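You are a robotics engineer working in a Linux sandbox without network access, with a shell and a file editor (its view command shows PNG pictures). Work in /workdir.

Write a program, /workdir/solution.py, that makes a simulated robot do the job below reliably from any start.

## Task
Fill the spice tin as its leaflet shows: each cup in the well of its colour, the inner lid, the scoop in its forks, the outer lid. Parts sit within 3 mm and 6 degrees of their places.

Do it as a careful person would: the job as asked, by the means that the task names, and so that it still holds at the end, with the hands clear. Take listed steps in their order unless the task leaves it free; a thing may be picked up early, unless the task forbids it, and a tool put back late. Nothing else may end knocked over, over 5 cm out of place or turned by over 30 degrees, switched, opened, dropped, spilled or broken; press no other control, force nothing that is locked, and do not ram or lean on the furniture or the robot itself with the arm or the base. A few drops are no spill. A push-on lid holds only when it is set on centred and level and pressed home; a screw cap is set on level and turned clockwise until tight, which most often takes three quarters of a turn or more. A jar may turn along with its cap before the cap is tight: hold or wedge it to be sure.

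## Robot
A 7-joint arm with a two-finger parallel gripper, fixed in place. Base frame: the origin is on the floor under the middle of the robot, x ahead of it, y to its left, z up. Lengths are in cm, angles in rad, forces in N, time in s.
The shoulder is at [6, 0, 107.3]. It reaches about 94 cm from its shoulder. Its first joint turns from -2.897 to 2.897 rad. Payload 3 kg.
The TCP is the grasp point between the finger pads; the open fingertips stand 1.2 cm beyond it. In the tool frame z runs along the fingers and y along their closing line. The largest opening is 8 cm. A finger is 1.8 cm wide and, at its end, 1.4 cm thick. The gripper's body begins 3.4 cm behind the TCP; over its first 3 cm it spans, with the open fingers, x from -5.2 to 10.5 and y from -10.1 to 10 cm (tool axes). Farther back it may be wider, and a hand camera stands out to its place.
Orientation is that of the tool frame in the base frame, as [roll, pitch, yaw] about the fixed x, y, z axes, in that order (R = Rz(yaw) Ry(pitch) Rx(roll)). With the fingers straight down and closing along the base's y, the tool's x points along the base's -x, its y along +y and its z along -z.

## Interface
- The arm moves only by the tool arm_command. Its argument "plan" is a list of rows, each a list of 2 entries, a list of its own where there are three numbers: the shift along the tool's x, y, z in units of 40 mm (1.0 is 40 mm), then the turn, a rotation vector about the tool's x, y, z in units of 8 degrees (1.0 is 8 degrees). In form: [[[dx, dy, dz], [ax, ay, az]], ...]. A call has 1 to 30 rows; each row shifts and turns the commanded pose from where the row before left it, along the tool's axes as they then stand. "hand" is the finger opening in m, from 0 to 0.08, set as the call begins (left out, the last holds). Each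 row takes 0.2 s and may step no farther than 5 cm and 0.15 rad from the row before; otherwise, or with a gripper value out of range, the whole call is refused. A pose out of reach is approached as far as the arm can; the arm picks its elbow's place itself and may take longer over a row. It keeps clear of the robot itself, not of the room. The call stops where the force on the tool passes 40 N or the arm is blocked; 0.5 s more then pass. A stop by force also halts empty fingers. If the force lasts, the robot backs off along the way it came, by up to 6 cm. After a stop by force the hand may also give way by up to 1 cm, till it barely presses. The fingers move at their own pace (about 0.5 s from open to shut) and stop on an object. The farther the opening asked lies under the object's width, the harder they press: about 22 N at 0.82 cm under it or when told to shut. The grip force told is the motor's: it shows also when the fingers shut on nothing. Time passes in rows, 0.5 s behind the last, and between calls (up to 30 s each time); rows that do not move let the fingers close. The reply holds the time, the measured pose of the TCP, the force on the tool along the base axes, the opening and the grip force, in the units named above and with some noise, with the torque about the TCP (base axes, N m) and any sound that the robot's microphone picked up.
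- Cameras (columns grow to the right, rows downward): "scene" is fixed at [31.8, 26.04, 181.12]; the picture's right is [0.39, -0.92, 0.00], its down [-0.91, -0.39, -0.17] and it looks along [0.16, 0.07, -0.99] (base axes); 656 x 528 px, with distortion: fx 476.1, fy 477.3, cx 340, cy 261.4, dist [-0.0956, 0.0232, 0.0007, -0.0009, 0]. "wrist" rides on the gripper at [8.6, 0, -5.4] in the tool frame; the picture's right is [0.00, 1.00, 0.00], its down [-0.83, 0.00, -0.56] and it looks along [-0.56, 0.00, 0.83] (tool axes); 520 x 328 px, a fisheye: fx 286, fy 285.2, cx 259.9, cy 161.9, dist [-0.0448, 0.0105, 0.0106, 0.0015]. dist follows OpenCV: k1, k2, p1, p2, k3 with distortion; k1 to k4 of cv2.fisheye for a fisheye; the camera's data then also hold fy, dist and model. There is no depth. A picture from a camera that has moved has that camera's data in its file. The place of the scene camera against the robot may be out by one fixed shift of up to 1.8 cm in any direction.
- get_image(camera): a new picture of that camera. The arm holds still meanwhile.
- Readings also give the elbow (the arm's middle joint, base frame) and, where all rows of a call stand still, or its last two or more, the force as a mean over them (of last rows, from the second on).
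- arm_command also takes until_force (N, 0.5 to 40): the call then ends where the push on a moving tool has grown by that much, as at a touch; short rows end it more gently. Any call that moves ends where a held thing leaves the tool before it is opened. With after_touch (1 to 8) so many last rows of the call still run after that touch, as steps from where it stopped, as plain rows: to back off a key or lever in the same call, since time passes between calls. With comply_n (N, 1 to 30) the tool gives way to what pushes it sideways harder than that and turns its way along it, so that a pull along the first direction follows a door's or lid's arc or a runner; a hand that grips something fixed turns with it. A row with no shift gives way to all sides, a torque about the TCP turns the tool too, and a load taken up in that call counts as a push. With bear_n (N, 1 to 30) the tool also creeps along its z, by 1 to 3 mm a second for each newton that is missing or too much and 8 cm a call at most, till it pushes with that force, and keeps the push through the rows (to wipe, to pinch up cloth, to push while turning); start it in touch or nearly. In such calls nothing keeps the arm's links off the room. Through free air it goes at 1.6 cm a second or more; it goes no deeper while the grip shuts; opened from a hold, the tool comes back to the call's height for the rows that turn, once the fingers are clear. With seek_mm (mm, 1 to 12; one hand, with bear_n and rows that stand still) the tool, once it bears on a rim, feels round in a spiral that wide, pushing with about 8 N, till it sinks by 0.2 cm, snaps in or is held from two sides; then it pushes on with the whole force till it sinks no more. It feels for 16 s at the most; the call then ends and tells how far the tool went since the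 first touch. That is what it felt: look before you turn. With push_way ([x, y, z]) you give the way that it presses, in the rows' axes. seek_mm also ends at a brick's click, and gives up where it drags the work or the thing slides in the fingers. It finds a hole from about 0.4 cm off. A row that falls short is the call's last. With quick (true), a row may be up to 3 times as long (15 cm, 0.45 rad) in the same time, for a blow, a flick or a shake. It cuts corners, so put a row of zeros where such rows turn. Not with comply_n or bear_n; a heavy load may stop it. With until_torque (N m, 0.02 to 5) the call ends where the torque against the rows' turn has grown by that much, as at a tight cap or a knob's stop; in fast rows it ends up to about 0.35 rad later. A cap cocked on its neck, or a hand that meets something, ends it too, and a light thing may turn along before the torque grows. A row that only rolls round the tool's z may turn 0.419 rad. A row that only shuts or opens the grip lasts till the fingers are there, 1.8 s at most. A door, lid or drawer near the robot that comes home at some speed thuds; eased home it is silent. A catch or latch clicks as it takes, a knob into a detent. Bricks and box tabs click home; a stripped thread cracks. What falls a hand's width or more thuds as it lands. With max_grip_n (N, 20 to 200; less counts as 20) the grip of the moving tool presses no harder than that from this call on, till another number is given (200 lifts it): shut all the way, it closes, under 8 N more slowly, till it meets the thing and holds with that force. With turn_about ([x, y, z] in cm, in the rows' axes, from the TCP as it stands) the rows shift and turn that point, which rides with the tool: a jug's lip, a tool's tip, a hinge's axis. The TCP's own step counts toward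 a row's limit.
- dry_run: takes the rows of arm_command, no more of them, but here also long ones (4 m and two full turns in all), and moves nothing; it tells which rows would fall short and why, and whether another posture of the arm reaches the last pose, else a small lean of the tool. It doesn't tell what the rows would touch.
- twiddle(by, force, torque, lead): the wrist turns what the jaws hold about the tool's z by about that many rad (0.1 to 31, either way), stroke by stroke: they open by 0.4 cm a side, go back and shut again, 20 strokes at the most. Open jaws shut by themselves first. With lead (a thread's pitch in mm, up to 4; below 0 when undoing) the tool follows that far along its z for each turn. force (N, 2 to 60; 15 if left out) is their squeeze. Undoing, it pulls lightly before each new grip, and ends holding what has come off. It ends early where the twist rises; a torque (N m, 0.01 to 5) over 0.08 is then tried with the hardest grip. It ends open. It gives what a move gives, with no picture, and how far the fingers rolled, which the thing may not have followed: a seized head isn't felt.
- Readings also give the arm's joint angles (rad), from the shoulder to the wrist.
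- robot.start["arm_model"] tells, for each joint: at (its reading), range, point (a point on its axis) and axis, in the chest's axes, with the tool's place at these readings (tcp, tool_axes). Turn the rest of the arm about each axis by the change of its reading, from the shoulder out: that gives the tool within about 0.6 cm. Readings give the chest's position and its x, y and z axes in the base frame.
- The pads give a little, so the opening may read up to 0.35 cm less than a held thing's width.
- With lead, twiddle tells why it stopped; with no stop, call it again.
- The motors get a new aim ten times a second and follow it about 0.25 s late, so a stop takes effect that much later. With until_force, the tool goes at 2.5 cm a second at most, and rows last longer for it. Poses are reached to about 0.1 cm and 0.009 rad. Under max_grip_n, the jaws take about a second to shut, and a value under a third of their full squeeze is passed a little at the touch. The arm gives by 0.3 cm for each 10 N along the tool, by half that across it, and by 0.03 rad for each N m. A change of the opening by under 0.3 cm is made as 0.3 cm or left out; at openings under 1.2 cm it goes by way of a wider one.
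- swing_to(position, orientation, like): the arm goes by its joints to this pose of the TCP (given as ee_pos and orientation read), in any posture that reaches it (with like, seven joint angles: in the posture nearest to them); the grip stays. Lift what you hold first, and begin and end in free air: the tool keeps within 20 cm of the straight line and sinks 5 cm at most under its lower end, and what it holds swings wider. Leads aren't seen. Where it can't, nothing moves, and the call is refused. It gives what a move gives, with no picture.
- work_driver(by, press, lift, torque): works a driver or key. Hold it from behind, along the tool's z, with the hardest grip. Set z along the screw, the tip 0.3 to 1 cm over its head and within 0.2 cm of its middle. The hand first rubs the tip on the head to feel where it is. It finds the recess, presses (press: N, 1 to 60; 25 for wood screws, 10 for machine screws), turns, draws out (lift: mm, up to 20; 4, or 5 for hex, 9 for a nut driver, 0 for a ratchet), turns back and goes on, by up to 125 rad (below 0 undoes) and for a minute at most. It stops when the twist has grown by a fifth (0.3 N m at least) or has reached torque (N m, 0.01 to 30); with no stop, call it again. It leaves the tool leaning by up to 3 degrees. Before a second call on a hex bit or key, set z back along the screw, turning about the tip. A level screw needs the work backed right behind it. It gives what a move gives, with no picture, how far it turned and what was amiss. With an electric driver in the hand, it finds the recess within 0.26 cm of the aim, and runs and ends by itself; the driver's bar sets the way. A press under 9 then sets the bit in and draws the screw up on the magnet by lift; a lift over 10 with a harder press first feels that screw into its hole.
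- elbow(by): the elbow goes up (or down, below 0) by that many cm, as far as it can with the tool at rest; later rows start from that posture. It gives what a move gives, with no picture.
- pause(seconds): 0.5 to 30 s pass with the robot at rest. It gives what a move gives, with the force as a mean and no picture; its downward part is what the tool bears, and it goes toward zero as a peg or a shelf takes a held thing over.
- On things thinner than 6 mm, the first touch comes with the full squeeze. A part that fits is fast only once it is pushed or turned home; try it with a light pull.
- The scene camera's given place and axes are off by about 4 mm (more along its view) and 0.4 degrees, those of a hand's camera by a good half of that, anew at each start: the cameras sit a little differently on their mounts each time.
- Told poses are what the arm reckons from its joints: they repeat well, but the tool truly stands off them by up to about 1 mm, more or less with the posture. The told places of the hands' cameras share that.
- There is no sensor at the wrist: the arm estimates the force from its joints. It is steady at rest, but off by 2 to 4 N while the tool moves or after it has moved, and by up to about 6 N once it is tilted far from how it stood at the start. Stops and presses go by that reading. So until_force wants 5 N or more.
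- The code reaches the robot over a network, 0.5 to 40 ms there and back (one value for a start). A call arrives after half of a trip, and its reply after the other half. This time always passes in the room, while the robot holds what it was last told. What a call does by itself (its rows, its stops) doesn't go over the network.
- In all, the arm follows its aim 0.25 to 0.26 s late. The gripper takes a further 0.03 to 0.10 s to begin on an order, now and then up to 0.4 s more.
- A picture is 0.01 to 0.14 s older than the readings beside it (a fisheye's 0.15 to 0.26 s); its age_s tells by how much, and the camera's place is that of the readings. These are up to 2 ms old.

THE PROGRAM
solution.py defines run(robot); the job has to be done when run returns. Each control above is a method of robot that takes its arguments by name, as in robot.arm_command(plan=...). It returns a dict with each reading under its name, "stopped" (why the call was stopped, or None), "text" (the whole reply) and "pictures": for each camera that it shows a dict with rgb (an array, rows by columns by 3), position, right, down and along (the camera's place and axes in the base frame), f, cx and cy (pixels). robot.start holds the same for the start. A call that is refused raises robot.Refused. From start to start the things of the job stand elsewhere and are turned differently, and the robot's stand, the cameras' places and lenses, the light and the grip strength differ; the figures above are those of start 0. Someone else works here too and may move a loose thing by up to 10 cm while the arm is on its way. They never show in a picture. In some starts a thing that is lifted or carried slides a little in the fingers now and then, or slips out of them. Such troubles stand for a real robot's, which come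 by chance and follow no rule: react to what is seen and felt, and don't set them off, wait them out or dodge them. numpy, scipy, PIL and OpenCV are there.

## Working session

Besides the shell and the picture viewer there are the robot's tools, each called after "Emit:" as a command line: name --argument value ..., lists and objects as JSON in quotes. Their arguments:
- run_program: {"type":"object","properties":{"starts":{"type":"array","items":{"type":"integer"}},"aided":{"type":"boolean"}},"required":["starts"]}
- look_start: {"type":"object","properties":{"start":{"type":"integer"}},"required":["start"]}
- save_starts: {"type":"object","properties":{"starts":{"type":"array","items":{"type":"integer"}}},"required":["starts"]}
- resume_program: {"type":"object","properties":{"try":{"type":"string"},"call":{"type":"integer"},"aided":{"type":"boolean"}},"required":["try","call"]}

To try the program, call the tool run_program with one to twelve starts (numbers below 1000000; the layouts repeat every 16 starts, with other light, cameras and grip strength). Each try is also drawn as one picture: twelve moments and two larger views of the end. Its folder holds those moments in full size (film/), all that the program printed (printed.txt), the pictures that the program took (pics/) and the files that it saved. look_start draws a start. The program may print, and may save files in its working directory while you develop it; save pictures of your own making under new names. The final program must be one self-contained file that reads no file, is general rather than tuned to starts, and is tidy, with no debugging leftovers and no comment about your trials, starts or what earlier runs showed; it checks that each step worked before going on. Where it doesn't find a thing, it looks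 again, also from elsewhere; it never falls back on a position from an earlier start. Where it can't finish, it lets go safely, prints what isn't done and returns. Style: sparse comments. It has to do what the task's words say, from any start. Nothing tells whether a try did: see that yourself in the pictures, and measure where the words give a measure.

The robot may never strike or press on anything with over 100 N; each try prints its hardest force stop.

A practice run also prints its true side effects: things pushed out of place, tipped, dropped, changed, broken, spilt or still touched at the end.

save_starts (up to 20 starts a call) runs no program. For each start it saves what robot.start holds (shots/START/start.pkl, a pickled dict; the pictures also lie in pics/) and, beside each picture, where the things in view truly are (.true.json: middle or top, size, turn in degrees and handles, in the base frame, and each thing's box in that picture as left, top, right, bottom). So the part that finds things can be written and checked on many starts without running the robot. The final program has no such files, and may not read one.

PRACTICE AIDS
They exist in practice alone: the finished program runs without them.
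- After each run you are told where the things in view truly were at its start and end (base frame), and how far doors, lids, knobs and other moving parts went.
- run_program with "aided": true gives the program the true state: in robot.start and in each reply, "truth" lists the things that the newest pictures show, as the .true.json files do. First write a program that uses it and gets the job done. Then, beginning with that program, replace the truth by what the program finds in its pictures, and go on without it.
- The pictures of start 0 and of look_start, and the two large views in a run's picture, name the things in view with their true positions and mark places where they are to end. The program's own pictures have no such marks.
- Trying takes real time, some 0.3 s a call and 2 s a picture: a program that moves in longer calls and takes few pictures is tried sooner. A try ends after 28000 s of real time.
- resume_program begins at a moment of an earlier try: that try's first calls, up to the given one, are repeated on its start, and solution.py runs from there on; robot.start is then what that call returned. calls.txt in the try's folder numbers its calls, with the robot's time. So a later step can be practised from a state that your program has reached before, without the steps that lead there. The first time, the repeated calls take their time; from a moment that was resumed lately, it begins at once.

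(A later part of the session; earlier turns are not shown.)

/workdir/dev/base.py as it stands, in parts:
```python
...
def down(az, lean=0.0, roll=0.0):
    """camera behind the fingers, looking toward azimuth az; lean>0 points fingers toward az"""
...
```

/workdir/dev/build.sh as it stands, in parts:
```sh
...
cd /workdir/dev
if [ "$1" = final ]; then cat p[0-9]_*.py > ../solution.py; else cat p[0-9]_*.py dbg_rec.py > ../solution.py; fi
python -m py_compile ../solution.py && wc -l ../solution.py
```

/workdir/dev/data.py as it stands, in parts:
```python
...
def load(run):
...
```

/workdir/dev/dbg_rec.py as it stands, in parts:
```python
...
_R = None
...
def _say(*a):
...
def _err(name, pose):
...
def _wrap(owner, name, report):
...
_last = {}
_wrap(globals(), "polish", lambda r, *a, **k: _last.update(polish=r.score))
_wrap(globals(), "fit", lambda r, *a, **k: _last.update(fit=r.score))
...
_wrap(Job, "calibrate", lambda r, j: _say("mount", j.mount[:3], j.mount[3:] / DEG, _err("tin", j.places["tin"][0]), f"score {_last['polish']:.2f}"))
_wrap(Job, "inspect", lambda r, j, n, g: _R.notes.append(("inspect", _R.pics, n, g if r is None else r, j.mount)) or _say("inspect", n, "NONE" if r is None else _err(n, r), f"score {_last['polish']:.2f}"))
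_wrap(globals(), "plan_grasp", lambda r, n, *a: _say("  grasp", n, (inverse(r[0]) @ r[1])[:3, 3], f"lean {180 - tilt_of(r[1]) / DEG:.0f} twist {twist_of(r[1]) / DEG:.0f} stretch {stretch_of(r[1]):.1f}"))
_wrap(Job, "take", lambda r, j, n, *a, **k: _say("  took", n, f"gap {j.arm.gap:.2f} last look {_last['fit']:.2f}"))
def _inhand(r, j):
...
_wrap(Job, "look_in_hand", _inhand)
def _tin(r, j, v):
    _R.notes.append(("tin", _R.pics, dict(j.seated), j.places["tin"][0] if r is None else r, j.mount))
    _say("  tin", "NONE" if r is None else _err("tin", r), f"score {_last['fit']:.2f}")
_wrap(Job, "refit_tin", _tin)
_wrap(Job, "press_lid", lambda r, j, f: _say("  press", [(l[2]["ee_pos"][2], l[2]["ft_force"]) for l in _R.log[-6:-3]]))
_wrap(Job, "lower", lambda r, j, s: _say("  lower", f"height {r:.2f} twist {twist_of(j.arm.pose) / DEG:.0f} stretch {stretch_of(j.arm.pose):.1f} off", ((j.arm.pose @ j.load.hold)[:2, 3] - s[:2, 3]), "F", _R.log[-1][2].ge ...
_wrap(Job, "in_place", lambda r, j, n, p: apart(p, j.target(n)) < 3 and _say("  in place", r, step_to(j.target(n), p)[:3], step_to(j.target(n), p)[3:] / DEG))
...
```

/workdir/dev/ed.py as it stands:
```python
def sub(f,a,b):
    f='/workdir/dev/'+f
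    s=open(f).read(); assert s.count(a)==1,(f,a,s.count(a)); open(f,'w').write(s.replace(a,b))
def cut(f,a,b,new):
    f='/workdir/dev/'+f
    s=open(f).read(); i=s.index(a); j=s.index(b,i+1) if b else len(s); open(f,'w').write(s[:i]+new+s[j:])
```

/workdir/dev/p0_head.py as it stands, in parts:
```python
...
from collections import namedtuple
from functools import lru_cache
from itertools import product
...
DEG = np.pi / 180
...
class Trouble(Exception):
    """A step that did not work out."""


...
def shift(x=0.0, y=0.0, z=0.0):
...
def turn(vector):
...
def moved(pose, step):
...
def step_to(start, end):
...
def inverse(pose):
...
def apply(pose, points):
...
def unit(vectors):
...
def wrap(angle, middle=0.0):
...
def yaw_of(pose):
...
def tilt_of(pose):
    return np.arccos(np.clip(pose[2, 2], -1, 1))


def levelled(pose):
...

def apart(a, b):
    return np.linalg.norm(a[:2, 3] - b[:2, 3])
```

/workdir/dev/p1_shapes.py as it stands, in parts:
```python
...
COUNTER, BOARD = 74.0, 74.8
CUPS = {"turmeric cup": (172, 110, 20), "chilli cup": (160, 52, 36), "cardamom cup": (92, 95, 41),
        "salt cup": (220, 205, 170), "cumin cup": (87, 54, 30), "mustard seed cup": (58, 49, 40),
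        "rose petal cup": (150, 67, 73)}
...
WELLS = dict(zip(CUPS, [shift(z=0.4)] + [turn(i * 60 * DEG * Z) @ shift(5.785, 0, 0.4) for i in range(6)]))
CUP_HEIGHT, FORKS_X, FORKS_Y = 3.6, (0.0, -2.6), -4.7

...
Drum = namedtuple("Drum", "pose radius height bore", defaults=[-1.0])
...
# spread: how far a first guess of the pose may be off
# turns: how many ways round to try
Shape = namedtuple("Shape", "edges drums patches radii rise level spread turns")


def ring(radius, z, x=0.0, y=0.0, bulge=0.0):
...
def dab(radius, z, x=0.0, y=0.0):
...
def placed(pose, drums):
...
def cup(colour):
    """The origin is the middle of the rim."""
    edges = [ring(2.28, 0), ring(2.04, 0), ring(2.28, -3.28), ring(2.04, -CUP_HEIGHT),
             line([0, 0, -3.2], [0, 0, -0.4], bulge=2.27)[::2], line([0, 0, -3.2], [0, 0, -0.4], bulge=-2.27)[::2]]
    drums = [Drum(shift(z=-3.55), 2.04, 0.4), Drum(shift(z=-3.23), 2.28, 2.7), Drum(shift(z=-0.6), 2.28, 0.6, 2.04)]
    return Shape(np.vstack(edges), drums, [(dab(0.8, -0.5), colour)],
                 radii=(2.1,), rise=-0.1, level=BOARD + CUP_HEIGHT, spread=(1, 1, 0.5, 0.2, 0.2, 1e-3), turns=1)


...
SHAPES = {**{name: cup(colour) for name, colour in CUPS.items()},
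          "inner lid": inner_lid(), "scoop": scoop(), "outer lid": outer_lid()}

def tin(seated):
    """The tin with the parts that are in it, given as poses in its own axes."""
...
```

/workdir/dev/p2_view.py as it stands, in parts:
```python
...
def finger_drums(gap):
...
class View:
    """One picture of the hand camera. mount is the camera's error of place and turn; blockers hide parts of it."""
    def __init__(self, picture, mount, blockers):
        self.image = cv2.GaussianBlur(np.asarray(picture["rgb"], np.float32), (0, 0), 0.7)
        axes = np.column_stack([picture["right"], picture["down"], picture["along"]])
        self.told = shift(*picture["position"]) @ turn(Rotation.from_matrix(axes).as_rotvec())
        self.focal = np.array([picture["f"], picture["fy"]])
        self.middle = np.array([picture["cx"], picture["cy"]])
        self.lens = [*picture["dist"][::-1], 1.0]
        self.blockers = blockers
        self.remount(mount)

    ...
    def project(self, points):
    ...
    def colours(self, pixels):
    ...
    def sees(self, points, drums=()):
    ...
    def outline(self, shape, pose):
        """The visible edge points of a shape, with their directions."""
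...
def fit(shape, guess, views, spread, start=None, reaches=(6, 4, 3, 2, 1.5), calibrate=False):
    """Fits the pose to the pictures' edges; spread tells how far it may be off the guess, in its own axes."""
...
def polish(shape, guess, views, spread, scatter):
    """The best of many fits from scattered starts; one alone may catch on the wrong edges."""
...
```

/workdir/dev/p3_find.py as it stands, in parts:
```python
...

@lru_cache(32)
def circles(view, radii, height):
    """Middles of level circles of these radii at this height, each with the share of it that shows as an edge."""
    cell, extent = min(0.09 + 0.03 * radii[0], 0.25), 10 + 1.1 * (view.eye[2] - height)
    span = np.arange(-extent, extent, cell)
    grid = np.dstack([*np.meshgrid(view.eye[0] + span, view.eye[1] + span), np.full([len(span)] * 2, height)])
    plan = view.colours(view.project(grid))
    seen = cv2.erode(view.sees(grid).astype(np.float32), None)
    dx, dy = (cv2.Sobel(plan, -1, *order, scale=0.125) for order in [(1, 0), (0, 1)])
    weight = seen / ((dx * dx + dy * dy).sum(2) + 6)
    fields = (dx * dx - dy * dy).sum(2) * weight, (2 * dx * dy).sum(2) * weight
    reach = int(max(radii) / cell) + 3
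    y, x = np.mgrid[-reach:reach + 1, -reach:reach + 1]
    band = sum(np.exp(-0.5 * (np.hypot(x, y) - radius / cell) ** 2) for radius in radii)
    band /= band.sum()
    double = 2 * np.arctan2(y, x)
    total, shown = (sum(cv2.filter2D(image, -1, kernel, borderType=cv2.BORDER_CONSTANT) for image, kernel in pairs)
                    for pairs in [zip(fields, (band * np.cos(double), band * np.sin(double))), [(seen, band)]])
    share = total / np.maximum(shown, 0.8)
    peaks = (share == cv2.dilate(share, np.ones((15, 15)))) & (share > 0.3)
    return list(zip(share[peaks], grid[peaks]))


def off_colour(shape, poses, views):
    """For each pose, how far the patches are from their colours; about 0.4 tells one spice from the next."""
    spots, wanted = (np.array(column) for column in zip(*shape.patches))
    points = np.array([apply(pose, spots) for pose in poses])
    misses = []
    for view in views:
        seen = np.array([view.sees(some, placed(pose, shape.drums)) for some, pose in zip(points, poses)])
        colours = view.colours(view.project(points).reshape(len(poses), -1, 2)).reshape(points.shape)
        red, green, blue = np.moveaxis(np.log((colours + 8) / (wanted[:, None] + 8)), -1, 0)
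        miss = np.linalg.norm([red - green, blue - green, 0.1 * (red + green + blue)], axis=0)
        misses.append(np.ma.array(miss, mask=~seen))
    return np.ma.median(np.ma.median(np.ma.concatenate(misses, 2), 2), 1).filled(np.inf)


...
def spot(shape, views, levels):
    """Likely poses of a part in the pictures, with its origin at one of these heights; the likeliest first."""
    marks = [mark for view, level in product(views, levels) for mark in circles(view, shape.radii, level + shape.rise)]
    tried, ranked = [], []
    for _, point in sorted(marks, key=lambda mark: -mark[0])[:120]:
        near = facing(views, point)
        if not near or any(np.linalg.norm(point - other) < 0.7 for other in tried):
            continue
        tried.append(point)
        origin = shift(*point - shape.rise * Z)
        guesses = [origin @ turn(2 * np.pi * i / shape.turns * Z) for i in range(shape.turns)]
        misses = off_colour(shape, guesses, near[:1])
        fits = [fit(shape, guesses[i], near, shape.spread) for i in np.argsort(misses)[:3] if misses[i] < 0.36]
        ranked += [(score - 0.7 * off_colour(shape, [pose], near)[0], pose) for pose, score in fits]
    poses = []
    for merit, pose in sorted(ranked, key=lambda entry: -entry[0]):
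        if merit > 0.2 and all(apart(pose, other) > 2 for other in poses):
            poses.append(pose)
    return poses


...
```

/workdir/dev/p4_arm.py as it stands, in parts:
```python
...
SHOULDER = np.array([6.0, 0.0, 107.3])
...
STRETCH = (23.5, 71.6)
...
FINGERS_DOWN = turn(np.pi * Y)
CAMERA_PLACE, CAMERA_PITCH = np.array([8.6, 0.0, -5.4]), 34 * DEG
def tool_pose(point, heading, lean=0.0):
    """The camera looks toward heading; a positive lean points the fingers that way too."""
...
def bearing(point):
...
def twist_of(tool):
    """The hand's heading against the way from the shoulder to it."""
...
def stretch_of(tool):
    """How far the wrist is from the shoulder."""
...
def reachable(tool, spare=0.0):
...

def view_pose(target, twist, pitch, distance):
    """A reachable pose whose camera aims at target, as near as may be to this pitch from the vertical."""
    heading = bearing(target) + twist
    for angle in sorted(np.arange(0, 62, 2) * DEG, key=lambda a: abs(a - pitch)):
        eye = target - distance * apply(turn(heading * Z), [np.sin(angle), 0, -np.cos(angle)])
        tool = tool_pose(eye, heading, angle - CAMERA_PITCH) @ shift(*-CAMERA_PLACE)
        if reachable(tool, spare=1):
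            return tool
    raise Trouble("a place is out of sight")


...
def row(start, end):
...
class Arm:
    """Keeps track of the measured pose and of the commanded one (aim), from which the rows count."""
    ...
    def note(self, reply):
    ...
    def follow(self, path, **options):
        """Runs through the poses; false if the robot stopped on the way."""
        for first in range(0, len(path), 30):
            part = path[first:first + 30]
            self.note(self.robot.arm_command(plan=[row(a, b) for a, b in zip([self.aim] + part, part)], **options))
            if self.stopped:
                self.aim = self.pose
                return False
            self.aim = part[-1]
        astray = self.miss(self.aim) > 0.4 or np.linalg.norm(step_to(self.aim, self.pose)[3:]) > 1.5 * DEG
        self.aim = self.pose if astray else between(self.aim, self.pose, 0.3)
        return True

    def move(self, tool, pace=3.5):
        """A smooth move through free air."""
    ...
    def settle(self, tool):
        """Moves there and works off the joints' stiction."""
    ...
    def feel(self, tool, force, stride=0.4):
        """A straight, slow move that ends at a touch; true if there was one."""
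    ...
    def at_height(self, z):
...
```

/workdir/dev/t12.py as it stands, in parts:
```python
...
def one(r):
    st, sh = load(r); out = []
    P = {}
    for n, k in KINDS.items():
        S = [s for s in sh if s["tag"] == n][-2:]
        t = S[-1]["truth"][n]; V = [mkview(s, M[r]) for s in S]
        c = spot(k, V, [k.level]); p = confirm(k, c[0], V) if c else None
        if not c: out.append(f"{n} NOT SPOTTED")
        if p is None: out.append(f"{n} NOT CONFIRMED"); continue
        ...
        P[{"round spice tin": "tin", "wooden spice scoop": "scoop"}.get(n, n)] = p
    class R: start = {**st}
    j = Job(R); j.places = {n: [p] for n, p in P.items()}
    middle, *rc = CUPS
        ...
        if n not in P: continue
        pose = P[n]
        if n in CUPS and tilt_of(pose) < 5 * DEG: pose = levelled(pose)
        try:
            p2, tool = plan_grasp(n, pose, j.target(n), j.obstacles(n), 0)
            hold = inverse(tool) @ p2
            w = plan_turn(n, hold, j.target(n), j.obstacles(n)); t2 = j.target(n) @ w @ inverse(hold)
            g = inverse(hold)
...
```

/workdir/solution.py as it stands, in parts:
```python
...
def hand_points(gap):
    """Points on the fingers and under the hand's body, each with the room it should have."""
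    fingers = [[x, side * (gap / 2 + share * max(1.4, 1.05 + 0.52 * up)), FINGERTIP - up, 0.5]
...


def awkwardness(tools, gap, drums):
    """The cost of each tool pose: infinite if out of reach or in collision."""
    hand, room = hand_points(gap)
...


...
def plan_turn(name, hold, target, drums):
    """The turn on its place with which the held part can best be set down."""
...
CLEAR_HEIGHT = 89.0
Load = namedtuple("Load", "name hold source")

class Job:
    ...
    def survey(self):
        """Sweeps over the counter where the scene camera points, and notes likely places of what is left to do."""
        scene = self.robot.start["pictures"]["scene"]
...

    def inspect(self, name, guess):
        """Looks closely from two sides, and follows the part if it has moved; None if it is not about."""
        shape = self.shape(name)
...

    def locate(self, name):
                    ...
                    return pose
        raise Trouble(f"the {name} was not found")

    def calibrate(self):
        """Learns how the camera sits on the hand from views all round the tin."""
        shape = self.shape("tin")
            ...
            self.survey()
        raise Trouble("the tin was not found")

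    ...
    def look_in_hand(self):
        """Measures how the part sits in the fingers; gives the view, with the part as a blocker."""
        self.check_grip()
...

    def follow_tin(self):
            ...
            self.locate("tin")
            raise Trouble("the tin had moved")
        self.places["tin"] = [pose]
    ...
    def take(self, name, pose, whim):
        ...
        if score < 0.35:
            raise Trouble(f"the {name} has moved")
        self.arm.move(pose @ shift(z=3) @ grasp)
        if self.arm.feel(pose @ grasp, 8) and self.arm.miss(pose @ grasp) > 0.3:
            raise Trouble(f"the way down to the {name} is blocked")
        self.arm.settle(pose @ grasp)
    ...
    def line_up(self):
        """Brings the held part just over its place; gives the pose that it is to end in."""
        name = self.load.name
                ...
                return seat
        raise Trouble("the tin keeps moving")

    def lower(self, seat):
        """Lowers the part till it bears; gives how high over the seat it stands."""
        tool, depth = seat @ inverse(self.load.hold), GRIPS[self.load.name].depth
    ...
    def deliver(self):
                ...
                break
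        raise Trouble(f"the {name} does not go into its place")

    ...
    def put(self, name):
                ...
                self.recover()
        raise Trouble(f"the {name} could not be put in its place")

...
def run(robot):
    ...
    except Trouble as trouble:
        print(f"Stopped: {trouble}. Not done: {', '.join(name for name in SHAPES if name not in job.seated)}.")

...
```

```bash
cd /workdir/dev && mkdir -p bak && cp p[0-9]_*.py dbg_rec.py bak/ && python - <<'E'
from ed import *
# ---- geometry
sub('p0_head.py','''    return np.arccos(np.clip(pose[2, 2], -1, 1))
''','''    return np.arccos(np.clip(pose[..., 2, 2], -1, 1))
''')
sub('p0_head.py','''def apart(a, b):''','''def squared(pose):
    """The same axis with y level; one that is nearly upright or level is made so."""
    tilt = tilt_of(pose)
    square = np.round(tilt / (90 * DEG)) * 90 * DEG
    heading = np.arctan2(pose[1, 2], pose[0, 2])
    return shift(*pose[:3, 3]) @ turn(heading * Z) @ turn((square if abs(tilt - square) < 5 * DEG else tilt) * Y)


def apart(a, b):''')
# ---- shapes
sub('p1_shapes.py','''# turns: how many ways round to try
Shape = namedtuple("Shape", "edges drums patches radii rise level spread turns")''','''# turns: how many ways round to try
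# flip: the move that turns over a part which looks much the same upside down
Shape = namedtuple("Shape", "edges drums patches radii rise level spread turns flip", defaults=[None])''')
sub('p1_shapes.py','''level=BOARD + CUP_HEIGHT, spread=(1, 1, 0.5, 0.2, 0.2, 1e-3), turns=1)''','''level=BOARD + CUP_HEIGHT, spread=(1, 1, 0.5, 0.2, 0.2, 1e-3), turns=1,
                 flip=shift(z=-CUP_HEIGHT) @ turn(np.pi * Y))''')
sub('p1_shapes.py','CUP_HEIGHT, FORKS_X, FORKS_Y = 3.6, (0.0, -2.6), -4.7','CUP_RADIUS, CUP_HEIGHT = 2.28, 3.6\nFORKS_X, FORKS_Y = (0.0, -2.6), -4.7')
sub('p1_shapes.py','[ring(2.28, 0), ring(2.04, 0), ring(2.28, -3.28),','[ring(CUP_RADIUS, 0), ring(2.04, 0), ring(CUP_RADIUS, -3.28),')
sub('p1_shapes.py','Drum(shift(z=-3.23), 2.28, 2.7), Drum(shift(z=-0.6), 2.28, 0.6, 2.04)]','Drum(shift(z=-3.23), CUP_RADIUS, 2.7),\n             Drum(shift(z=-0.6), CUP_RADIUS, 0.6, 2.04)]')
# ---- finding
sub('p3_find.py','''@lru_cache(32)
def circles(''','''def edge_field(image):
    """At each pixel the way across the edge there, with its angle doubled; the length tells how clear it is."""
    dx, dy = (cv2.Sobel(image, -1, *order, scale=0.125) for order in [(1, 0), (0, 1)])
    weight = 1 / ((dx * dx + dy * dy).sum(2) + 6)
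    return (dx * dx - dy * dy).sum(2) * weight, (2 * dx * dy).sum(2) * weight


@lru_cache(32)
def circles(''')
cut('p3_find.py','    plan = view.colours(view.project(grid))','    reach = int(','''    seen = cv2.erode(view.sees(grid).astype(np.float32), None)
    fields = [field * seen for field in edge_field(view.colours(view.project(grid)))]
''')
sub('p3_find.py','''def off_colour(''','''def standing_circles(view, radius, height):
    """Poses of circles that stand on edge and face the camera, with their middles at this height; the clearest first."""
    span = np.arange(-1.8, 1.8, 0.02) * (view.eye[2] - height)
    grid = np.dstack([*np.meshgrid(view.eye[0] + span, view.eye[1] + span), np.full([len(span)] * 2, height)])
    faces = [turn(heading * Z) @ turn(90 * DEG * Y) for heading in np.arange(24) * 15 * DEG]
    field = cv2.GaussianBlur(np.dstack(edge_field(view.image)), (0, 0), 1.0) @ [1, 1j]
    seen, shares = view.sees(grid), np.zeros([len(faces), *grid.shape[:2]], np.float32)
    for face, share in zip(faces, shares):
        where = seen & (unit(view.eye - grid) @ face[:3, 2] > 0.4)
        pixels = view.project(grid[where][:, None] + apply(face, dab(radius, 0)))
        along = (np.roll(pixels, 1, 1) - np.roll(pixels, -1, 1)) @ [1, 1j]
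        columns, rows = np.moveaxis(pixels.round().astype(int).clip(0, np.array(field.shape[::-1]) - 1), -1, 0)
        share[where] = -(field[rows, columns] * along.conj() / along).real.mean(1)
    best, which = shares.max(0), shares.argmax(0)
    peaks = (best == cv2.dilate(best, np.ones((7, 7)))) & (best > 0.3)
    return [shift(*grid[peaks][i]) @ faces[which[peaks][i]] for i in np.argsort(-best[peaks])]


def off_colour(''')
cut('p3_find.py','    poses = []\n    for merit, pose in sorted','zzz' and None,'''    return best_apart(ranked)


def spot_fallen(shape, views):
    """Likely poses of a cup that lies on its side or stands on its rim; the likeliest first."""
    ranked = []
    for view, surface in product(views, (COUNTER, BOARD)):
        marks = sorted(circles(view, shape.radii, surface + CUP_HEIGHT), key=lambda mark: -mark[0])
        ends = standing_circles(view, shape.radii[0], surface + CUP_RADIUS)[:12]
        for guess in ends + [end @ shape.flip for end in ends + [shift(*point) for _, point in marks[:8]]]:
            pose, score = fit(shape, guess, views, shape.spread)
            miss = off_colour(shape, [pose], views)[0]
            ranked.append((score - 0.7 * (miss if np.isfinite(miss) else 0.15), pose))
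    return best_apart(ranked)


def best_apart(ranked):
    poses = []
    for merit, pose in sorted(ranked, key=lambda entry: -entry[0]):
        if merit > 0.2 and all(apart(pose, other) > 2 for other in poses):
            poses.append(pose)
    return poses


def confirm(shape, guess, views):
    """The part's exact pose, or None if the pictures don't bear the guess out."""
    scatter = np.array(shape.spread) * [0.1, 0.1, 0.3, 1, 1, 0.1]
    pose, score = polish(shape, guess, views, shape.spread, scatter)
    if shape.flip is not None:
        other = polish(shape, pose @ shape.flip, views, shape.spread, scatter)
        pose, score = other if other.score > score + 0.03 else (pose, score)
    each = [fit(shape, pose, [view], [1e-3] * 6, reaches=(1.5,)).score for view in views]
    miss = off_colour(shape, [pose], views)[0]
    coloured = miss < 0.3 or np.isinf(miss) and tilt_of(pose) > TOPPLED
    return pose if score > 0.47 and min(each) > 0.36 and coloured else None
''')
sub('p3_find.py','''def edge_field(''','''TOPPLED = 45 * DEG


def edge_field(''')
# ---- arm
sub('p4_arm.py','''            self.note(self.robot.arm_command(plan=[row(a, b) for a, b in zip([self.aim] + part, part)], **options))
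''','''            try:
                self.note(self.robot.arm_command(plan=[row(a, b) for a, b in zip([self.aim] + part, part)], **options))
            except self.robot.Refused as refusal:
                raise Trouble(f"a move was refused ({refusal})") from refusal
''')
E
cat > p5_plan.py <<'E'


# ---------------------------------------------------------------- grasps

# width, opening, release: finger gaps when holding, taking and letting go
# bites: where on the part the pads' middles may close, the best first
# pitch: how far the hand may lean against the part, in degrees
# spins: how many ways round the hand may stand to the part
# play: how far the part may sit off its planned pose in the fingers
# foot: how far the part reaches below its origin
# depth: how far it sinks into its place
# proud: how high over its place it may stand to be let go
# slack: how far beside its place it may be seen to count as in it
# wrong_way: the cost of setting the part down turned otherwise than its place
Grip = namedtuple("Grip", "width opening release bites pitch spins play foot depth proud slack wrong_way")
CUP_GRIP = Grip(4.55, 6.0, 5.0, [(x, 0, z) for z in (-1.4, -1.0, -0.6, -2.0, -2.6) for x in (0, -0.33, 0.33)], 180, 24,
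                play=(0.3, 0.04, 0.5, 0.005, 0.15, 1e-3), foot=CUP_HEIGHT, depth=1.0, proud=0.45, slack=0.3, wrong_way=0)
GRIPS = {**dict.fromkeys(CUPS, CUP_GRIP),
         "inner lid": Grip(2.0, 3.6, 3.0, [(0, 0, 1.65), (0, 0, 1.85)], 44, 24, play=(0.1, 0.1, 0.3, 0.03, 0.03, 0.1),
                           foot=0, depth=0.6, proud=0.3, slack=0.4, wrong_way=12),
         "scoop": Grip(1.1, 2.6, 2.0, [(-3.49, 0, 0.4)], 0, 2, play=(0.02, 0.04, 0.3, 0.01, 0.12, 0.01),
                       foot=0.55, depth=0.7, proud=0.35, slack=0.2, wrong_way=np.inf),
         "outer lid": Grip(2.75, 4.4, 3.8, [(0, 0, 4.7), (0, 0, 4.95)], 44, 24, play=(0.15, 0.04, 0.3, 0.005, 0.05, 1e-3),
                           foot=0, depth=1.5, proud=0.7, slack=0.4, wrong_way=0)}
PAD_MIDDLE, FINGERTIP = 0.6, 1.2
MOST_LEAN, TIP = 46 * DEG, 64 * DEG


def hand_points(gap):
    """Points on the fingers and under the hand's body, each with the room it should have."""
    fingers = [[x, side * (gap / 2 + share * max(1.4, 1.05 + 0.52 * up)), FINGERTIP - up, 0.5]
               for x, side, share, up in product((-0.9, 0.9), (-1, 1), (0, 0.5, 1), (0, 0.7, 1.2, 2, 2.8))]
    body = [[x, y, -3.4, 1.5] for x, y in product(np.linspace(-5.2, 10.5, 6), np.linspace(-10, 10, 7))]
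    return np.hsplit(np.array(fingers + body), [3])


def awkwardness(all_tools, gap, drums):
    """The cost of each tool pose: infinite if out of reach or in collision."""
    costs, lean = np.full(all_tools.shape[:-2], np.inf), np.pi - tilt_of(all_tools)
    chosen = (lean < MOST_LEAN) & reachable(all_tools) & reachable(shift(z=8) @ all_tools)
    tools, (hand, room) = all_tools[chosen], hand_points(gap)
    points = hand @ np.swapaxes(tools[:, :3, :3], 1, 2) + tools[:, None, :3, 3]
    lowest = points[:, room[:, 0] > 1, 2].min(1)
    possible = lowest > BOARD + 0.7
    cost = ((twist_of(tools) / (110 * DEG)) ** 2 + 1.5 * lean[chosen] + 0.25 * np.maximum(82 - lowest, 0)
            + 0.3 * np.maximum(stretch_of(tools) - STRETCH[1] + 4, 0))
    for drum in drums:
        if (np.linalg.norm(tools[:, :3, 3] - drum.pose[:3, 3], axis=1) < drum.radius + 18).any():
            x, y, z = np.moveaxis(apply(inverse(drum.pose), points), -1, 0)
            out = np.hypot(x, y)
            distance = np.max([out - drum.radius, drum.bore - out, z - drum.height, -z - 1], axis=0)
            shortage = np.maximum(1 - distance / room[:, 0], 0).max(1)
            cost += 3 * shortage ** 2
            possible &= shortage < 1.25
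    costs[chosen] = np.where(possible, cost, np.inf)
    return costs


def spins(grip):
    return np.array([turn(2 * np.pi * i / grip.spins * Z) for i in range(grip.spins)])


def plan_grasp(name, pose, targets, drums, whim):
    """A grasp with which the part can also be left on one of the targets, or None; whim varies the choice.

    It is given as the part's pose, turned to suit the hand if the part is round, and the tool's pose.
    """
    grip = GRIPS[name]
    options = list(product(grip.bites, np.arange(-grip.pitch, grip.pitch + 1, 4) * DEG))
    grasps = np.array([shift(*bite) @ turn(pitch * Y) @ FINGERS_DOWN @ shift(z=-PAD_MIDDLE) for bite, pitch in options])
    hub = shift(*grip.bites[0][:2])
    ways = hub @ spins(grip) @ inverse(hub)
    grasps = ways @ grasps[:, None]
    cost = awkwardness(pose @ grasps, grip.opening, drums + placed(pose, SHAPES[name].drums))
    cost += np.array([[np.abs(np.subtract(bite, grip.bites[0])).sum()] for bite, _ in options])
    useful = np.isfinite(cost).any(1)
    leave = np.min([awkwardness(target @ grasps[useful], grip.release, drums) for target in targets], axis=0)
    cost[useful] += 1.2 * np.minimum(leave, leave.min(1, keepdims=True) + grip.wrong_way)
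    cost += whim * np.random.default_rng().random(cost.shape)
    option, spin = np.unravel_index(cost.argmin(), cost.shape)
    if np.isinf(cost[option, spin]):
        return None
    return pose @ ways[spin] if grip.wrong_way == 0 else pose, pose @ grasps[option, spin]


def plan_seat(name, hold, targets, drums):
    """The pose on one of the targets in which the held part can best be set down."""
    grip = GRIPS[name]
    seats = np.array(targets)[:, None] @ spins(grip)
    cost = awkwardness(seats @ inverse(hold), grip.release, drums)
    cost[:, 1:] += grip.wrong_way
    if np.isinf(cost.min()):
        raise Trouble(f"there is no room to set the {name} down")
    return seats[np.unravel_index(cost.argmin(), cost.shape)]


def underside(name, pose):
    tilt = tilt_of(pose)
    return pose[2, 3] - GRIPS[name].foot * max(np.cos(tilt), 0) - max(SHAPES[name].radii) * np.sin(tilt)


def tipped(name, spot, tilt):
    """The poses of a cup that touches down on the spot with this tilt, facing every way."""
    pose = turn(tilt * Y) @ shift(z=CUP_HEIGHT / 2)
    return list(spot @ spins(CUP_GRIP) @ shift(z=-underside(name, pose)) @ pose)
E
cat > p6_job.py <<'E'


# ---------------------------------------------------------------- the job

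SEATS = {**{name: well @ shift(z=CUP_HEIGHT) for name, well in WELLS.items()},
         "inner lid": shift(z=4.25), "scoop": shift(2.19, FORKS_Y, 1.57), "outer lid": shift(z=3.65)}
SWEEP = [(40, 36, 112, 12), (13, 36, 112, 12), (-13, 36, 112, 12), (-40, 36, 112, 12),
         (-30, 52, 110, 25), (0, 52, 110, 25), (30, 52, 110, 25)]
CLEAR_HEIGHT = 89.0

# hold: the part's pose in the tool's axes; source: where it was taken from
Load = namedtuple("Load", "name hold source")


class Job:
    def __init__(self, robot):
        self.robot, self.arm = robot, Arm(robot)
        self.mount = np.zeros(6)
        self.places = {}
        self.seated = {}
        self.flat_spots = []
        self.views = []
        self.surveys = 0
        self.load = None

    def shape(self, name):
        return tin(self.seated) if name == "tin" else SHAPES[name]

    def tin_pose(self):
        pose = self.places["tin"][0]
        return shift(*pose[:2, 3], COUNTER) @ turn(yaw_of(pose) * Z)

    def target(self, name):
        base = self.tin_pose() @ self.seated["inner lid"] if name == "scoop" else self.tin_pose()
        return base @ SEATS[name]

    def obstacles(self, name):
        return [drum for other, poses in self.places.items() if poses and other != name
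                for drum in placed(poses[0], self.shape(other).drums)]

    def room_at(self, name, pose):
        return min(apart(drum.pose, pose) - drum.radius for drum in self.obstacles(name))

    # ------------------------------------------------------------ looking

    def look(self):
        picture = self.robot.get_image(camera="wrist")["pictures"]["wrist"]
        return View(picture, self.mount, placed(self.arm.pose, finger_drums(self.arm.gap)))

    def look_at(self, pose, twist, distance, pitch=28):
        self.arm.move(view_pose(pose[:3, 3], twist * DEG, pitch * DEG, distance))
        return self.look()

    def survey(self):
        """Sweeps over the counter where the scene camera points, and notes likely places of what is left to do."""
        scene = self.robot.start["pictures"]["scene"]
        aimed = scene["position"] + scene["along"] * (BOARD - scene["position"][2]) / scene["along"][2]
        aside = (0, 12, -12)[self.surveys % 3]
        self.surveys += 1
        views = []
        for way, radius, height, pitch in SWEEP:
            heading = bearing(aimed) + (way + aside) * DEG
            eye = apply(shift(*SHOULDER[:2]) @ turn(heading * Z), [radius, 0, height])
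            self.arm.move(tool_pose(eye, heading, pitch * DEG - CAMERA_PITCH) @ shift(*-CAMERA_PLACE))
            views.append(self.look())
        for name in ["tin", *SHAPES]:
            if name not in self.seated:
                shape = self.shape(name)
                self.places[name] = in_range(spot(shape, views, [shape.level]))[:3] or self.places.get(name, [])

    def inspect(self, name, guess):
        """Looks closely from two sides, and follows the part if it has moved; None if it is not about."""
        shape = self.shape(name)
        levels = [shape.level] + [guess[2, 3]] * int(abs(guess[2, 3] - shape.level) > 1)
        for _ in range(3):
            middle = guess @ shift(z=shape.rise)
            self.views = [self.look_at(middle, twist, 16 + max(shape.radii) * 0.8) for twist in (-35, 35)]
            poses = (confirm(shape, pose, self.views) for pose in spot(shape, self.views, levels)[:2])
            pose = next((pose for pose in poses if pose is not None), None)
            if pose is not None and apart(pose, guess) < 4:
                return pose
            poses = in_range([pose] if pose is not None else spot(shape, [self.look_at(middle, 0, 32, 20)], levels))
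            if not poses:
                return None
            guess = poses[0]
        return None

    def inspect_fallen(self, name, guess):
        """Looks for a toppled cup from three sides, first from afar; None if it is not about."""
        for distance in (32, 20, 20):
            middle = shift(*guess[:2, 3], BOARD + CUP_RADIUS)
            self.views = [self.look_at(middle, twist, distance, 42) for twist in (-75, 0, 75)]
            poses = [pose for pose in in_range(spot_fallen(SHAPES[name], self.views))
                     if self.room_at(name, pose @ shift(z=-CUP_HEIGHT / 2)) > 1]
            if not poses:
                return None
            pose = confirm(SHAPES[name], poses[0], self.views) if distance < 32 else None
            if pose is not None:
                return pose
            guess = poses[0]
        return None

    def locate(self, name):
        last_seen = self.places[name][:1] if name in CUPS else []
        for attempt in range(3):
            if attempt:
                self.survey()
            for search, guess in [*product([self.inspect], self.places[name]), *product([self.inspect_fallen], last_seen)]:
                pose = search(name, guess)
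                if pose is not None:
                    self.places[name] = [pose]
                    return pose
        raise Lost(f"the {name} was not found")

    def calibrate(self):
        """Learns how the camera sits on the hand from views all round the tin."""
        shape = self.shape("tin")
        for _ in range(3):
            if self.places["tin"]:
                guess = self.tin_pose()
                views = [self.look_at(guess @ shift(z=2.4), *view) for view in [(-80, 21), (10, 25, 15), (100, 21)]]
                pose, _ = fit(shape, guess, views, (1, 1, 0.05, 0.002, 0.002, 0.1),
                              reaches=(10, 8, 6, 4, 3, 2, 1.5, 1.5), calibrate=True)
                if confirm(shape, pose, views) is not None:
                    self.mount, self.places["tin"] = views[0].mount, [pose]
                    return
            self.survey()
        raise Lost("the tin was not found")

    def refit_tin(self, views):
        """Brings the tin's pose up to date; false if it is not about where it was."""
        pose, score = fit(self.shape("tin"), self.tin_pose(), views, (0.3, 0.3, 0.05, 0.003, 0.003, 0.02))
        if score > 0.42:
            self.places["tin"] = [pose]
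        return score > 0.42

    def look_in_hand(self):
        """Measures how the part sits in the fingers; gives the view, with the part as a blocker."""
        self.check_grip()
        name, hold, _ = self.load
        view, play = self.look(), np.array(GRIPS[name].play)
        pose, score = polish(SHAPES[name], self.arm.pose @ hold, [view], play, play * (play > 0.045))
        if score > 0.3:
            self.load = self.load._replace(hold=inverse(self.arm.pose) @ pose)
        view.blockers += placed(self.arm.pose @ self.load.hold, SHAPES[name].drums)
        return view

    def follow_tin(self):
        """Checks the tin while a part is held over it; false if it has moved."""
        if self.refit_tin([self.look_in_hand()]):
            return True
        self.arm.move(shift(z=8) @ self.arm.aim)
        view, shape = self.look_in_hand(), self.shape("tin")
        if self.refit_tin([view]):
            return True
        poses = spot(shape, [view], [shape.level])
        pose = confirm(shape, poses[0], [view]) if poses else None
        if pose is None:
            self.start_over()
        self.places["tin"] = [pose]
        return False

    def peek_past_lid(self):
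        """The inner lid hides what is under it, so the tin is checked from beside."""
        (name, hold, source), view, shape, last = self.load, self.look_in_hand(), self.shape("tin"), self.tin_pose()
        way = bearing(last[:3, 3])
        side = np.copysign(14, wrap(bearing(source[:3, 3]) - way))
        beside = shift(*last[:2, 3], CLEAR_HEIGHT - 2) @ turn(way * Z) @ shift(y=side)

        def worth(tool):
            shown = len(view.outline(shape, self.arm.pose @ inverse(tool) @ last)[0])
            return reachable(tool, spare=1) * shown / (1 + abs(twist_of(tool)) / 20)

        self.carry(max(beside @ spins(GRIPS[name]) @ inverse(hold), key=worth) @ hold)
        if not self.refit_tin([self.look_in_hand()]) or apart(self.tin_pose(), last) > 0.4:
            self.start_over()

    def start_over(self):
        self.set_down(self.load.source)
        self.locate("tin")
        raise Trouble("the tin had moved")

    # ------------------------------------------------------------ handling

    def take(self, name, pose, tool):
        grip, shape, grasp = GRIPS[name], SHAPES[name], inverse(pose) @ tool
        up = pose[:3, 2] if tilt_of(pose) < TOPPLED else Z
        self.arm.move(shift(z=7) @ tool)
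        self.arm.fingers(grip.opening)
        self.arm.move(shift(*3.5 * up) @ tool)
        pose, score = fit(shape, pose, [self.look()], (0.15, 0.15, 0.05, 0.01, 0.01, min(0.02, shape.spread[5])))
        if score < 0.35:
            raise Trouble(f"the {name} has moved")
        tool, hold = pose @ grasp, inverse(grasp)
        self.arm.move(shift(*3 * up) @ tool)
        if self.arm.feel(tool, 8) and self.arm.miss(tool) > 0.3:
            raise Trouble(f"the way down to the {name} is blocked")
        self.arm.settle(tool)
        hold[[0, 2], 3] = (inverse(self.arm.pose) @ pose)[[0, 2], 3]
        self.arm.fingers(0)
        self.load = Load(name, hold, pose)
        self.look_in_hand()
        if name in CUPS and tilt_of(pose) < 3 * DEG:
            self.flat_spots.append(shift(*pose[:2, 3], underside(name, pose)))

    def holding(self):
        """Whether a part is in the fingers; one that has left them is to be sought below them."""
        if self.load and self.arm.gap < 0.5 * GRIPS[self.load.name].width:
            name, hold, _ = self.load
            self.places[name], self.load = [shift(*(self.arm.pose @ hold)[:2, 3], SHAPES[name].level)], None
        return self.load is not None

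    def check_grip(self):
        if not self.holding():
            raise Trouble("the fingers are empty")

    def carry(self, seat):
        """Takes the held part to over the seat, no higher than it takes to clear what is on the way."""
        name, hold, _ = self.load
        start, radius = self.arm.aim @ hold, max(SHAPES[name].radii)
        route = np.linspace(start[:2, 3], seat[:2, 3], 12)
        tops = [apply(drum.pose, drum.height * Z)[2] for drum in self.obstacles(name)
                if np.linalg.norm(route - drum.pose[:2, 3], axis=1).min() < drum.radius + radius + 7]
        height = max(tops + [COUNTER + 4.8]) + 1.2 + 0.15 * radius
        for part, pace in [(start, 1.5), (seat, 2.5)]:
            self.arm.move(shift(z=max(height - underside(name, part), 0)) @ part @ inverse(hold), pace)
            self.check_grip()

    def line_up(self):
        """Brings the held part just over its place; gives the pose that it is to end in."""
        name = self.load.name
        for _ in range(3):
            target = self.target(name)
            way = inverse(target) @ plan_seat(name, self.load.hold, [target], self.obstacles(name))
            self.carry(target @ way)
            if name == "inner lid" or self.follow_tin():
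                seat = self.target(name) @ way
                self.arm.move(shift(z=GRIPS[name].depth + 1.2) @ seat @ inverse(self.load.hold))
                self.look_in_hand()
                return seat
        raise Trouble("the tin keeps moving")

    def lower(self, seat):
        """Lowers the part till it bears; gives how high over the seat it stands."""
        tool, depth = seat @ inverse(self.load.hold), GRIPS[self.load.name].depth
        self.arm.settle(shift(z=depth + 0.6) @ tool)
        for force in (6, 9):
            touched = self.arm.feel(self.arm.at_height(tool[2, 3] - 1), force, stride=0.15)
            self.check_grip()
            height = self.arm.pose[2, 3] - tool[2, 3]
            if height < 0.25:
                break
        return height if touched else -np.inf

    def let_go(self):
        name, hold, _ = self.load
        self.arm.fingers(GRIPS[name].release)
        self.places[name], self.load = [self.arm.pose @ hold], None
        self.stand_off()

    def stand_off(self):
        self.arm.feel(shift(z=2.5) @ self.arm.aim, 10)
        self.arm.move(self.arm.at_height(max(self.arm.aim[2, 3], CLEAR_HEIGHT)))
        self.arm.fingers(8)

    def set_down(self, seat):
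        self.carry(seat)
        self.look_in_hand()
        self.lower(seat)
        self.let_go()

    def deliver(self, name, pose, whim):
        grasp = plan_grasp(name, pose, [self.target(name)], self.obstacles(name), whim)
        if grasp is None:
            raise Trouble(f"there is no way to grip the {name}")
        self.take(name, *grasp)
        if name == "inner lid":
            self.peek_past_lid()
        for nudge in [(0, 0), (0, 0), (0, 0.12), (0, -0.12), (0.12, 0), (-0.12, 0)]:
            height = self.lower(self.line_up() @ shift(*nudge))
            if height < -0.6:
                break
            if height < GRIPS[name].proud:
                if name == "outer lid":
                    self.arm.feel(shift(z=-2) @ self.arm.aim, 25, stride=0.15)
                return self.let_go()
        raise Trouble(f"the {name} does not go into its place")

    def tip_up(self, name, pose, whim):
        """Turns a toppled cup so far that it drops onto its side or foot; if it is hemmed in, moves it first."""
        if name not in CUPS:
            raise Lost(f"the {name} has fallen over")
        here = shift(*apply(pose, -CUP_HEIGHT / 2 * Z)[:2], underside(name, pose))
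        spots = sorted([here, *self.flat_spots], key=lambda spot: (self.room_at(name, spot) < 3.5, apart(spot, here)))
        drums, tilt = self.obstacles(name), tilt_of(pose)
        for angle, spot in product((max(tilt - TIP, 0), tilt), spots[:4]):
            targets = tipped(name, spot, angle)
            grasp = None if angle == tilt and spot is here else plan_grasp(name, pose, targets, drums, whim)
            if grasp is not None:
                self.take(name, *grasp)
                return self.set_down(plan_seat(name, self.load.hold, targets, drums))
        raise Trouble(f"there is no way to grip the toppled {name}")

    def recover(self):
        """Leaves the hand empty and clear."""
        try:
            if self.holding():
                return self.set_down(self.load.source)
        except Trouble:
            if self.holding():
                self.arm.feel(self.arm.at_height(COUNTER + FINGERTIP), 6)
                return self.let_go()
        self.stand_off()

    # ------------------------------------------------------------ steps

    def in_place(self, name, pose):
        grip, shape = GRIPS[name], SHAPES[name]
        if "lid" not in name and apart(pose, self.target(name)) < 2:
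            for view in self.views:
                view.blockers += placed(pose, shape.drums)
            self.refit_tin(self.views)
        error = step_to(self.target(name), pose)
        level = tilt_of(pose) < min(0.23 / max(shape.radii), 6 * DEG)
        straight = abs(error[5]) < 2.5 * DEG or not grip.wrong_way
        return np.hypot(*error[:2]) < grip.slack and abs(error[2]) < 0.27 and level and straight

    def put(self, name):
        """Works on a part till it is seen to sit in its place."""
        for attempt in range(10):
            try:
                pose = self.locate(name)
                if self.in_place(name, pose):
                    self.seated[name] = SEATS[name] if name in CUPS else inverse(self.tin_pose()) @ levelled(pose)
                    del self.places[name]
                    return
                step = self.deliver if tilt_of(pose) < TOPPLED else self.tip_up
                step(name, squared(pose) if name in CUPS else pose, whim=0.3 * attempt)
            except Trouble as trouble:
                print(f"Another try at the {name}: {trouble}.")
                self.recover()
        raise Lost(f"the {name} could not be put in its place")

    def work(self):
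        self.arm.fingers(8)
        self.survey()
        self.calibrate()
        middle, *ring_cups = CUPS
        for name in [middle, *ring_cups[::2], *ring_cups[1::2], "inner lid", "scoop", "outer lid"]:
            self.put(name)


def run(robot):
    job = Job(robot)
    try:
        job.work()
    except (Trouble, Lost) as trouble:
        print(f"Stopped: {trouble}. Not done: {', '.join(name for name in SHAPES if name not in job.seated)}.")
    with suppress(Trouble):
        job.recover()
E
python - <<'E'
from ed import *
sub('p0_head.py','''    """A step that did not work out."""
''','''    """A step that did not work out and may be tried again."""


class Lost(Exception):
    """The job can't be finished."""
''')
sub('p0_head.py','from functools','from contextlib import suppress\nfrom functools')
sub('p4_arm.py','def view_pose(','''def in_range(poses):
    return [pose for pose in poses if np.linalg.norm(pose[:3, 3] - SHOULDER) < 98]


def view_pose(''')
sub('dbg_rec.py','''_wrap(globals(), "plan_grasp", lambda r, n, *a: _say(''','''_wrap(Job, "inspect_fallen", lambda r, j, n, g: _R.notes.append(("inspect", _R.pics, n, g if r is None else r, j.mount)) or _say("fallen", n, "NONE" if r is None else _err(n, r), f"score {_last['polish']:.2f}"))
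_wrap(globals(), "plan_grasp", lambda r, n, *a: _say("  no grasp") if r is None else _say(''')
cut('dbg_rec.py','def _tin(r, j, v):','_wrap(Job, "lower"','''def _tin(r, j, v):
    _R.notes.append(("tin", _R.pics, dict(j.seated), j.places["tin"][0], j.mount))
    _say("  tin", _err("tin", j.places["tin"][0]) if r else "NONE", f"score {_last['fit']:.2f}")
_wrap(Job, "refit_tin", _tin)
''')
sub('dbg_rec.py','''_say("  took", n, f"gap {j.arm.gap:.2f} last look {_last['fit']:.2f}")''','''None''')
sub('dbg_rec.py','''lambda r, *a, **k: _last.update(polish=r.score))''','''lambda r, *a, **k: _last.update(before=_last.get("polish", 0), polish=r.score))''')
s=open('dbg_rec.py').read()
s=s.replace('''else _err(n, r), f"score {_last['polish']:.2f}"))''','''else _err(n, r), f"score {_last['before']:.2f}/{_last['polish']:.2f}" if n in CUPS else f"score {_last['polish']:.2f}"))''')
open('dbg_rec.py','w').write(s)
sub('t12.py','''            p2, tool = plan_grasp(n, pose, j.target(n), j.obstacles(n), 0)
            hold = inverse(tool) @ p2
            w = plan_turn(n, hold, j.target(n), j.obstacles(n)); t2''','''            g = plan_grasp(n, pose, [j.target(n)], j.obstacles(n), 0)
            if g is None: raise Trouble("no grasp")
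            p2, tool = g
            hold = inverse(tool) @ p2
            w = inverse(j.target(n)) @ plan_seat(n, hold, [j.target(n)], j.obstacles(n)); t2''')
sub('t12.py','if n in CUPS and tilt_of(pose) < 5 * DEG: pose = levelled(pose)','if n in CUPS: pose = squared(pose)')
sub('t12.py','start = {**st}','start = {**st}; Refused = KeyError')
E
./build.sh; export OMP_NUM_THREADS=1 OPENBLAS_NUM_THREADS=1; time python t12.py | sed 's/[a-z ]\{5\} -\?0.0,-0.[48] p0 t[-0-9>]* | //g' | cut -c1-300
```

```text
1162 ../solution.py
start16 carda 0.3,0.0 p0 t5>73 | cumin -0.3,-0.0 p4 t44>21 | rose  0.3,0.0 p0 t20>-37 | inner -0.0,2.4 p4 t-7>49 | scoop -3.5,1.0 p0 t-106>24 | outer -0.0,5.3 p0 t3>4
start17 chill 0.1,-0.8 p12 t-27>96 | salt  -0.0,-0.4 p4 t4>30 | carda 0.3,-0.0 p4 t3>-26 | cumin 0.2,-0.0 p8 t59>87 | rose  -0.3,-0.0 p0 t-6>35 | inner -0.0,2.4 p0 t80>-88 | scoop -3.5,1.0 p0 t68>91 | outer -0.1,5.3 p8 t8>2
start18 salt  0.1,-0.8 p8 t-36>-2 | carda -0.3,-0.0 p0 t-3>-67 | cumin -0.3,-0.0 p0 t-5>63 | rose  0.3,-0.0 p0 t-2>-2 | inner -0.0,2.5 p0 t11>-2 | scoop -3.5,1.0 p0 t-115>61 | outer -0.0,5.3 p0 t-6>-2
start19 carda -0.2,-0.0 p12 t-84>59 | cumin 0.3,-0.0 p0 t5>-5 | rose  -0.3,0.0 p0 t-4>-71 | inner -0.1,2.4 p20 t-11>99 | scoop -3.5,1.0 p0 t60>-10 | outer 0.0,5.3 p0 t3>-6
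_start4 cardamom cup tilt 19.9 23 yaw 39.4 | rose petal cup tilt 20.3 15 yaw 131.5 | salt  -0.0,-0.4 p4 t-1>33 | carda 0.2,-0.0 p8 t-83>-22 | cumin -0.3,-0.0 p0 t1>-89 | rose  -0.2,-0.0 p8 t34>39 | inner 0.0,2.5 p0 t-18>6 | scoop -3.5,1.0 p0 t68>95 | outer -0.0,5.3 p4 t-3>6
start21 carda 0.3,0.0 p0 t1>49 | cumin -0.3,-0.0 p0 t4>-8 | rose  0.3,-0.0 p0 t27>-62 | inner -0.0,2.5 p0 t93>-67 | scoop -3.5,1.0 p0 t-117>-3 | outer 0.0,5.3 p0 t-6>-7
_start6 salt cup tilt 3.2 0 yaw -156.0 | carda 0.3,0.0 p0 t-7>75 | cumin -0.3,-0.0 p0 t4>24 | rose  0.3,0.0 p0 t-7>-35 | inner -0.0,2.4 p4 t-60>66 | scoop -3.5,1.0 p0 t-109>26 | outer 0.4,5.4 p40 t174>6
start23 chill 0.1,-0.4 p8 t-44>93 | carda 0.3,-0.0 p4 t87>-29 | cumin 0.3,0.0 p0 t-4>83 | rose  -0.3,0.0 p0 t71>31 | inner -0.0,2.4 p0 t43>-32 | scoop -3.5,1.0 p0 t59>87 | outer -0.0,5.3 p0 t7>-2
start24 turmeric cup NOT CONFIRMED | salt  0.1,-0.4 p8 t-41>9 | inner 0.0,2.4 p0 t88>-82 | scoop -3.5,1.0 p0 t66>-109 | outer 0.0,5.3 p0 t1>-7
start25 chill 0.1,-0.4 p8 t-29>11 | carda -0.3,-0.0 p0 t1>76 | cumin 0.3,-0.0 p0 t-12>9 | rose  -0.3,-0.0 p0 t-7>-55 | inner -0.0,2.5 p0 t27>-35 | scoop -3.5,1.0 p0 t68>5 | outer -0.2,5.5 p24 t-1>-5
start10 turme 0.1,-0.0 p12 t-79>2 | chill 0.2,-0.4 p16 t-37>97 | salt  -0.3,-0.8 p0 t-1>29 | musta 0.1,-0.4 p12 t74>-31 | carda 0.3,-0.0 p0 t-0>-26 | cumin 0.3,-0.0 p0 t17>86 | rose  -0.2,-0.0 p12 t-78>35 | inner 0.0,2.4 p0 t-9>17 | scoop -3.5,1.0 p0 t61>91 | outer -0.1,5.5 p12 t-8>2
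start27 turme 0.1,-0.4 p8 t15>4 | chill 0.3,-0.8 p0 t-5>85 | salt  -0.3,-0.8 p0 t5>17 | musta 0.1,-0.4 p8 t-31>-46 | carda 0.3,0.0 p0 t5>-37 | cumin 0.3,0.0 p0 t-5>72 | rose  -0.3,-0.0 p0 t2>21 | inner -0.0,2.5 p0 t-20>4 | scoop -3.5,1.0 p0 t57>76 | outer -0.0,5.3 p0 t-6>4
start28 salt  0.1,-0.4 p8 t4>106 | carda -0.3,-0.0 p0 t-7>46 | cumin 0.3,-0.0 p4 t-3>-16 | rose  -0.3,-0.0 p0 t-5>-82 | inner 0.0,2.4 p0 t48>-48 | scoop -3.5,1.0 p0 t75>-21 | outer -0.2,5.5 p16 t-1>-3
start29 salt  0.1,-0.4 p8 t-34>38 | musta -0.0,-0.4 p4 t-50>-23 | carda -0.3,-0.0 p0 t-5>-28 | cumin 0.3,0.0 p0 t0>-79 | rose  0.3,0.0 p0 t3>32 | inner -0.0,2.5 p0 t-55>50 | scoop -3.5,1.0 p0 t73>-84 | outer -0.0,5.3 p4 t-6>5
start30 cardamom cup tilt 20.4 17 yaw 167.4 | carda -0.2,-0.0 p8 t38>66 | cumin 0.3,-0.0 p0 t1>1 | rose  -0.3,-0.0 p0 t-0>-64 | inner 0.0,2.5 p0 t42>-29 | scoop -3.5,1.0 p0 t67>-3 | outer 0.0,5.3 p0 t-7>1
start15 salt  0.1,-0.8 p12 t-65>-80 | musta 0.1,-0.8 p12 t-57>52 | carda 0.5,-0.8 p16 t-6>42 | cumin 0.4,-0.2 p44 t24>150 | rose  0.3,0.0 p0 t-7>-67 | inner -0.0,2.4 p0 t-70>47 | scoop -3.5,1.0 p0 t42>172 | outer -0.0,5.3 p0 t-2>2
real	2m5.159s
user	3m51.885s
sys	0m7.306s
```

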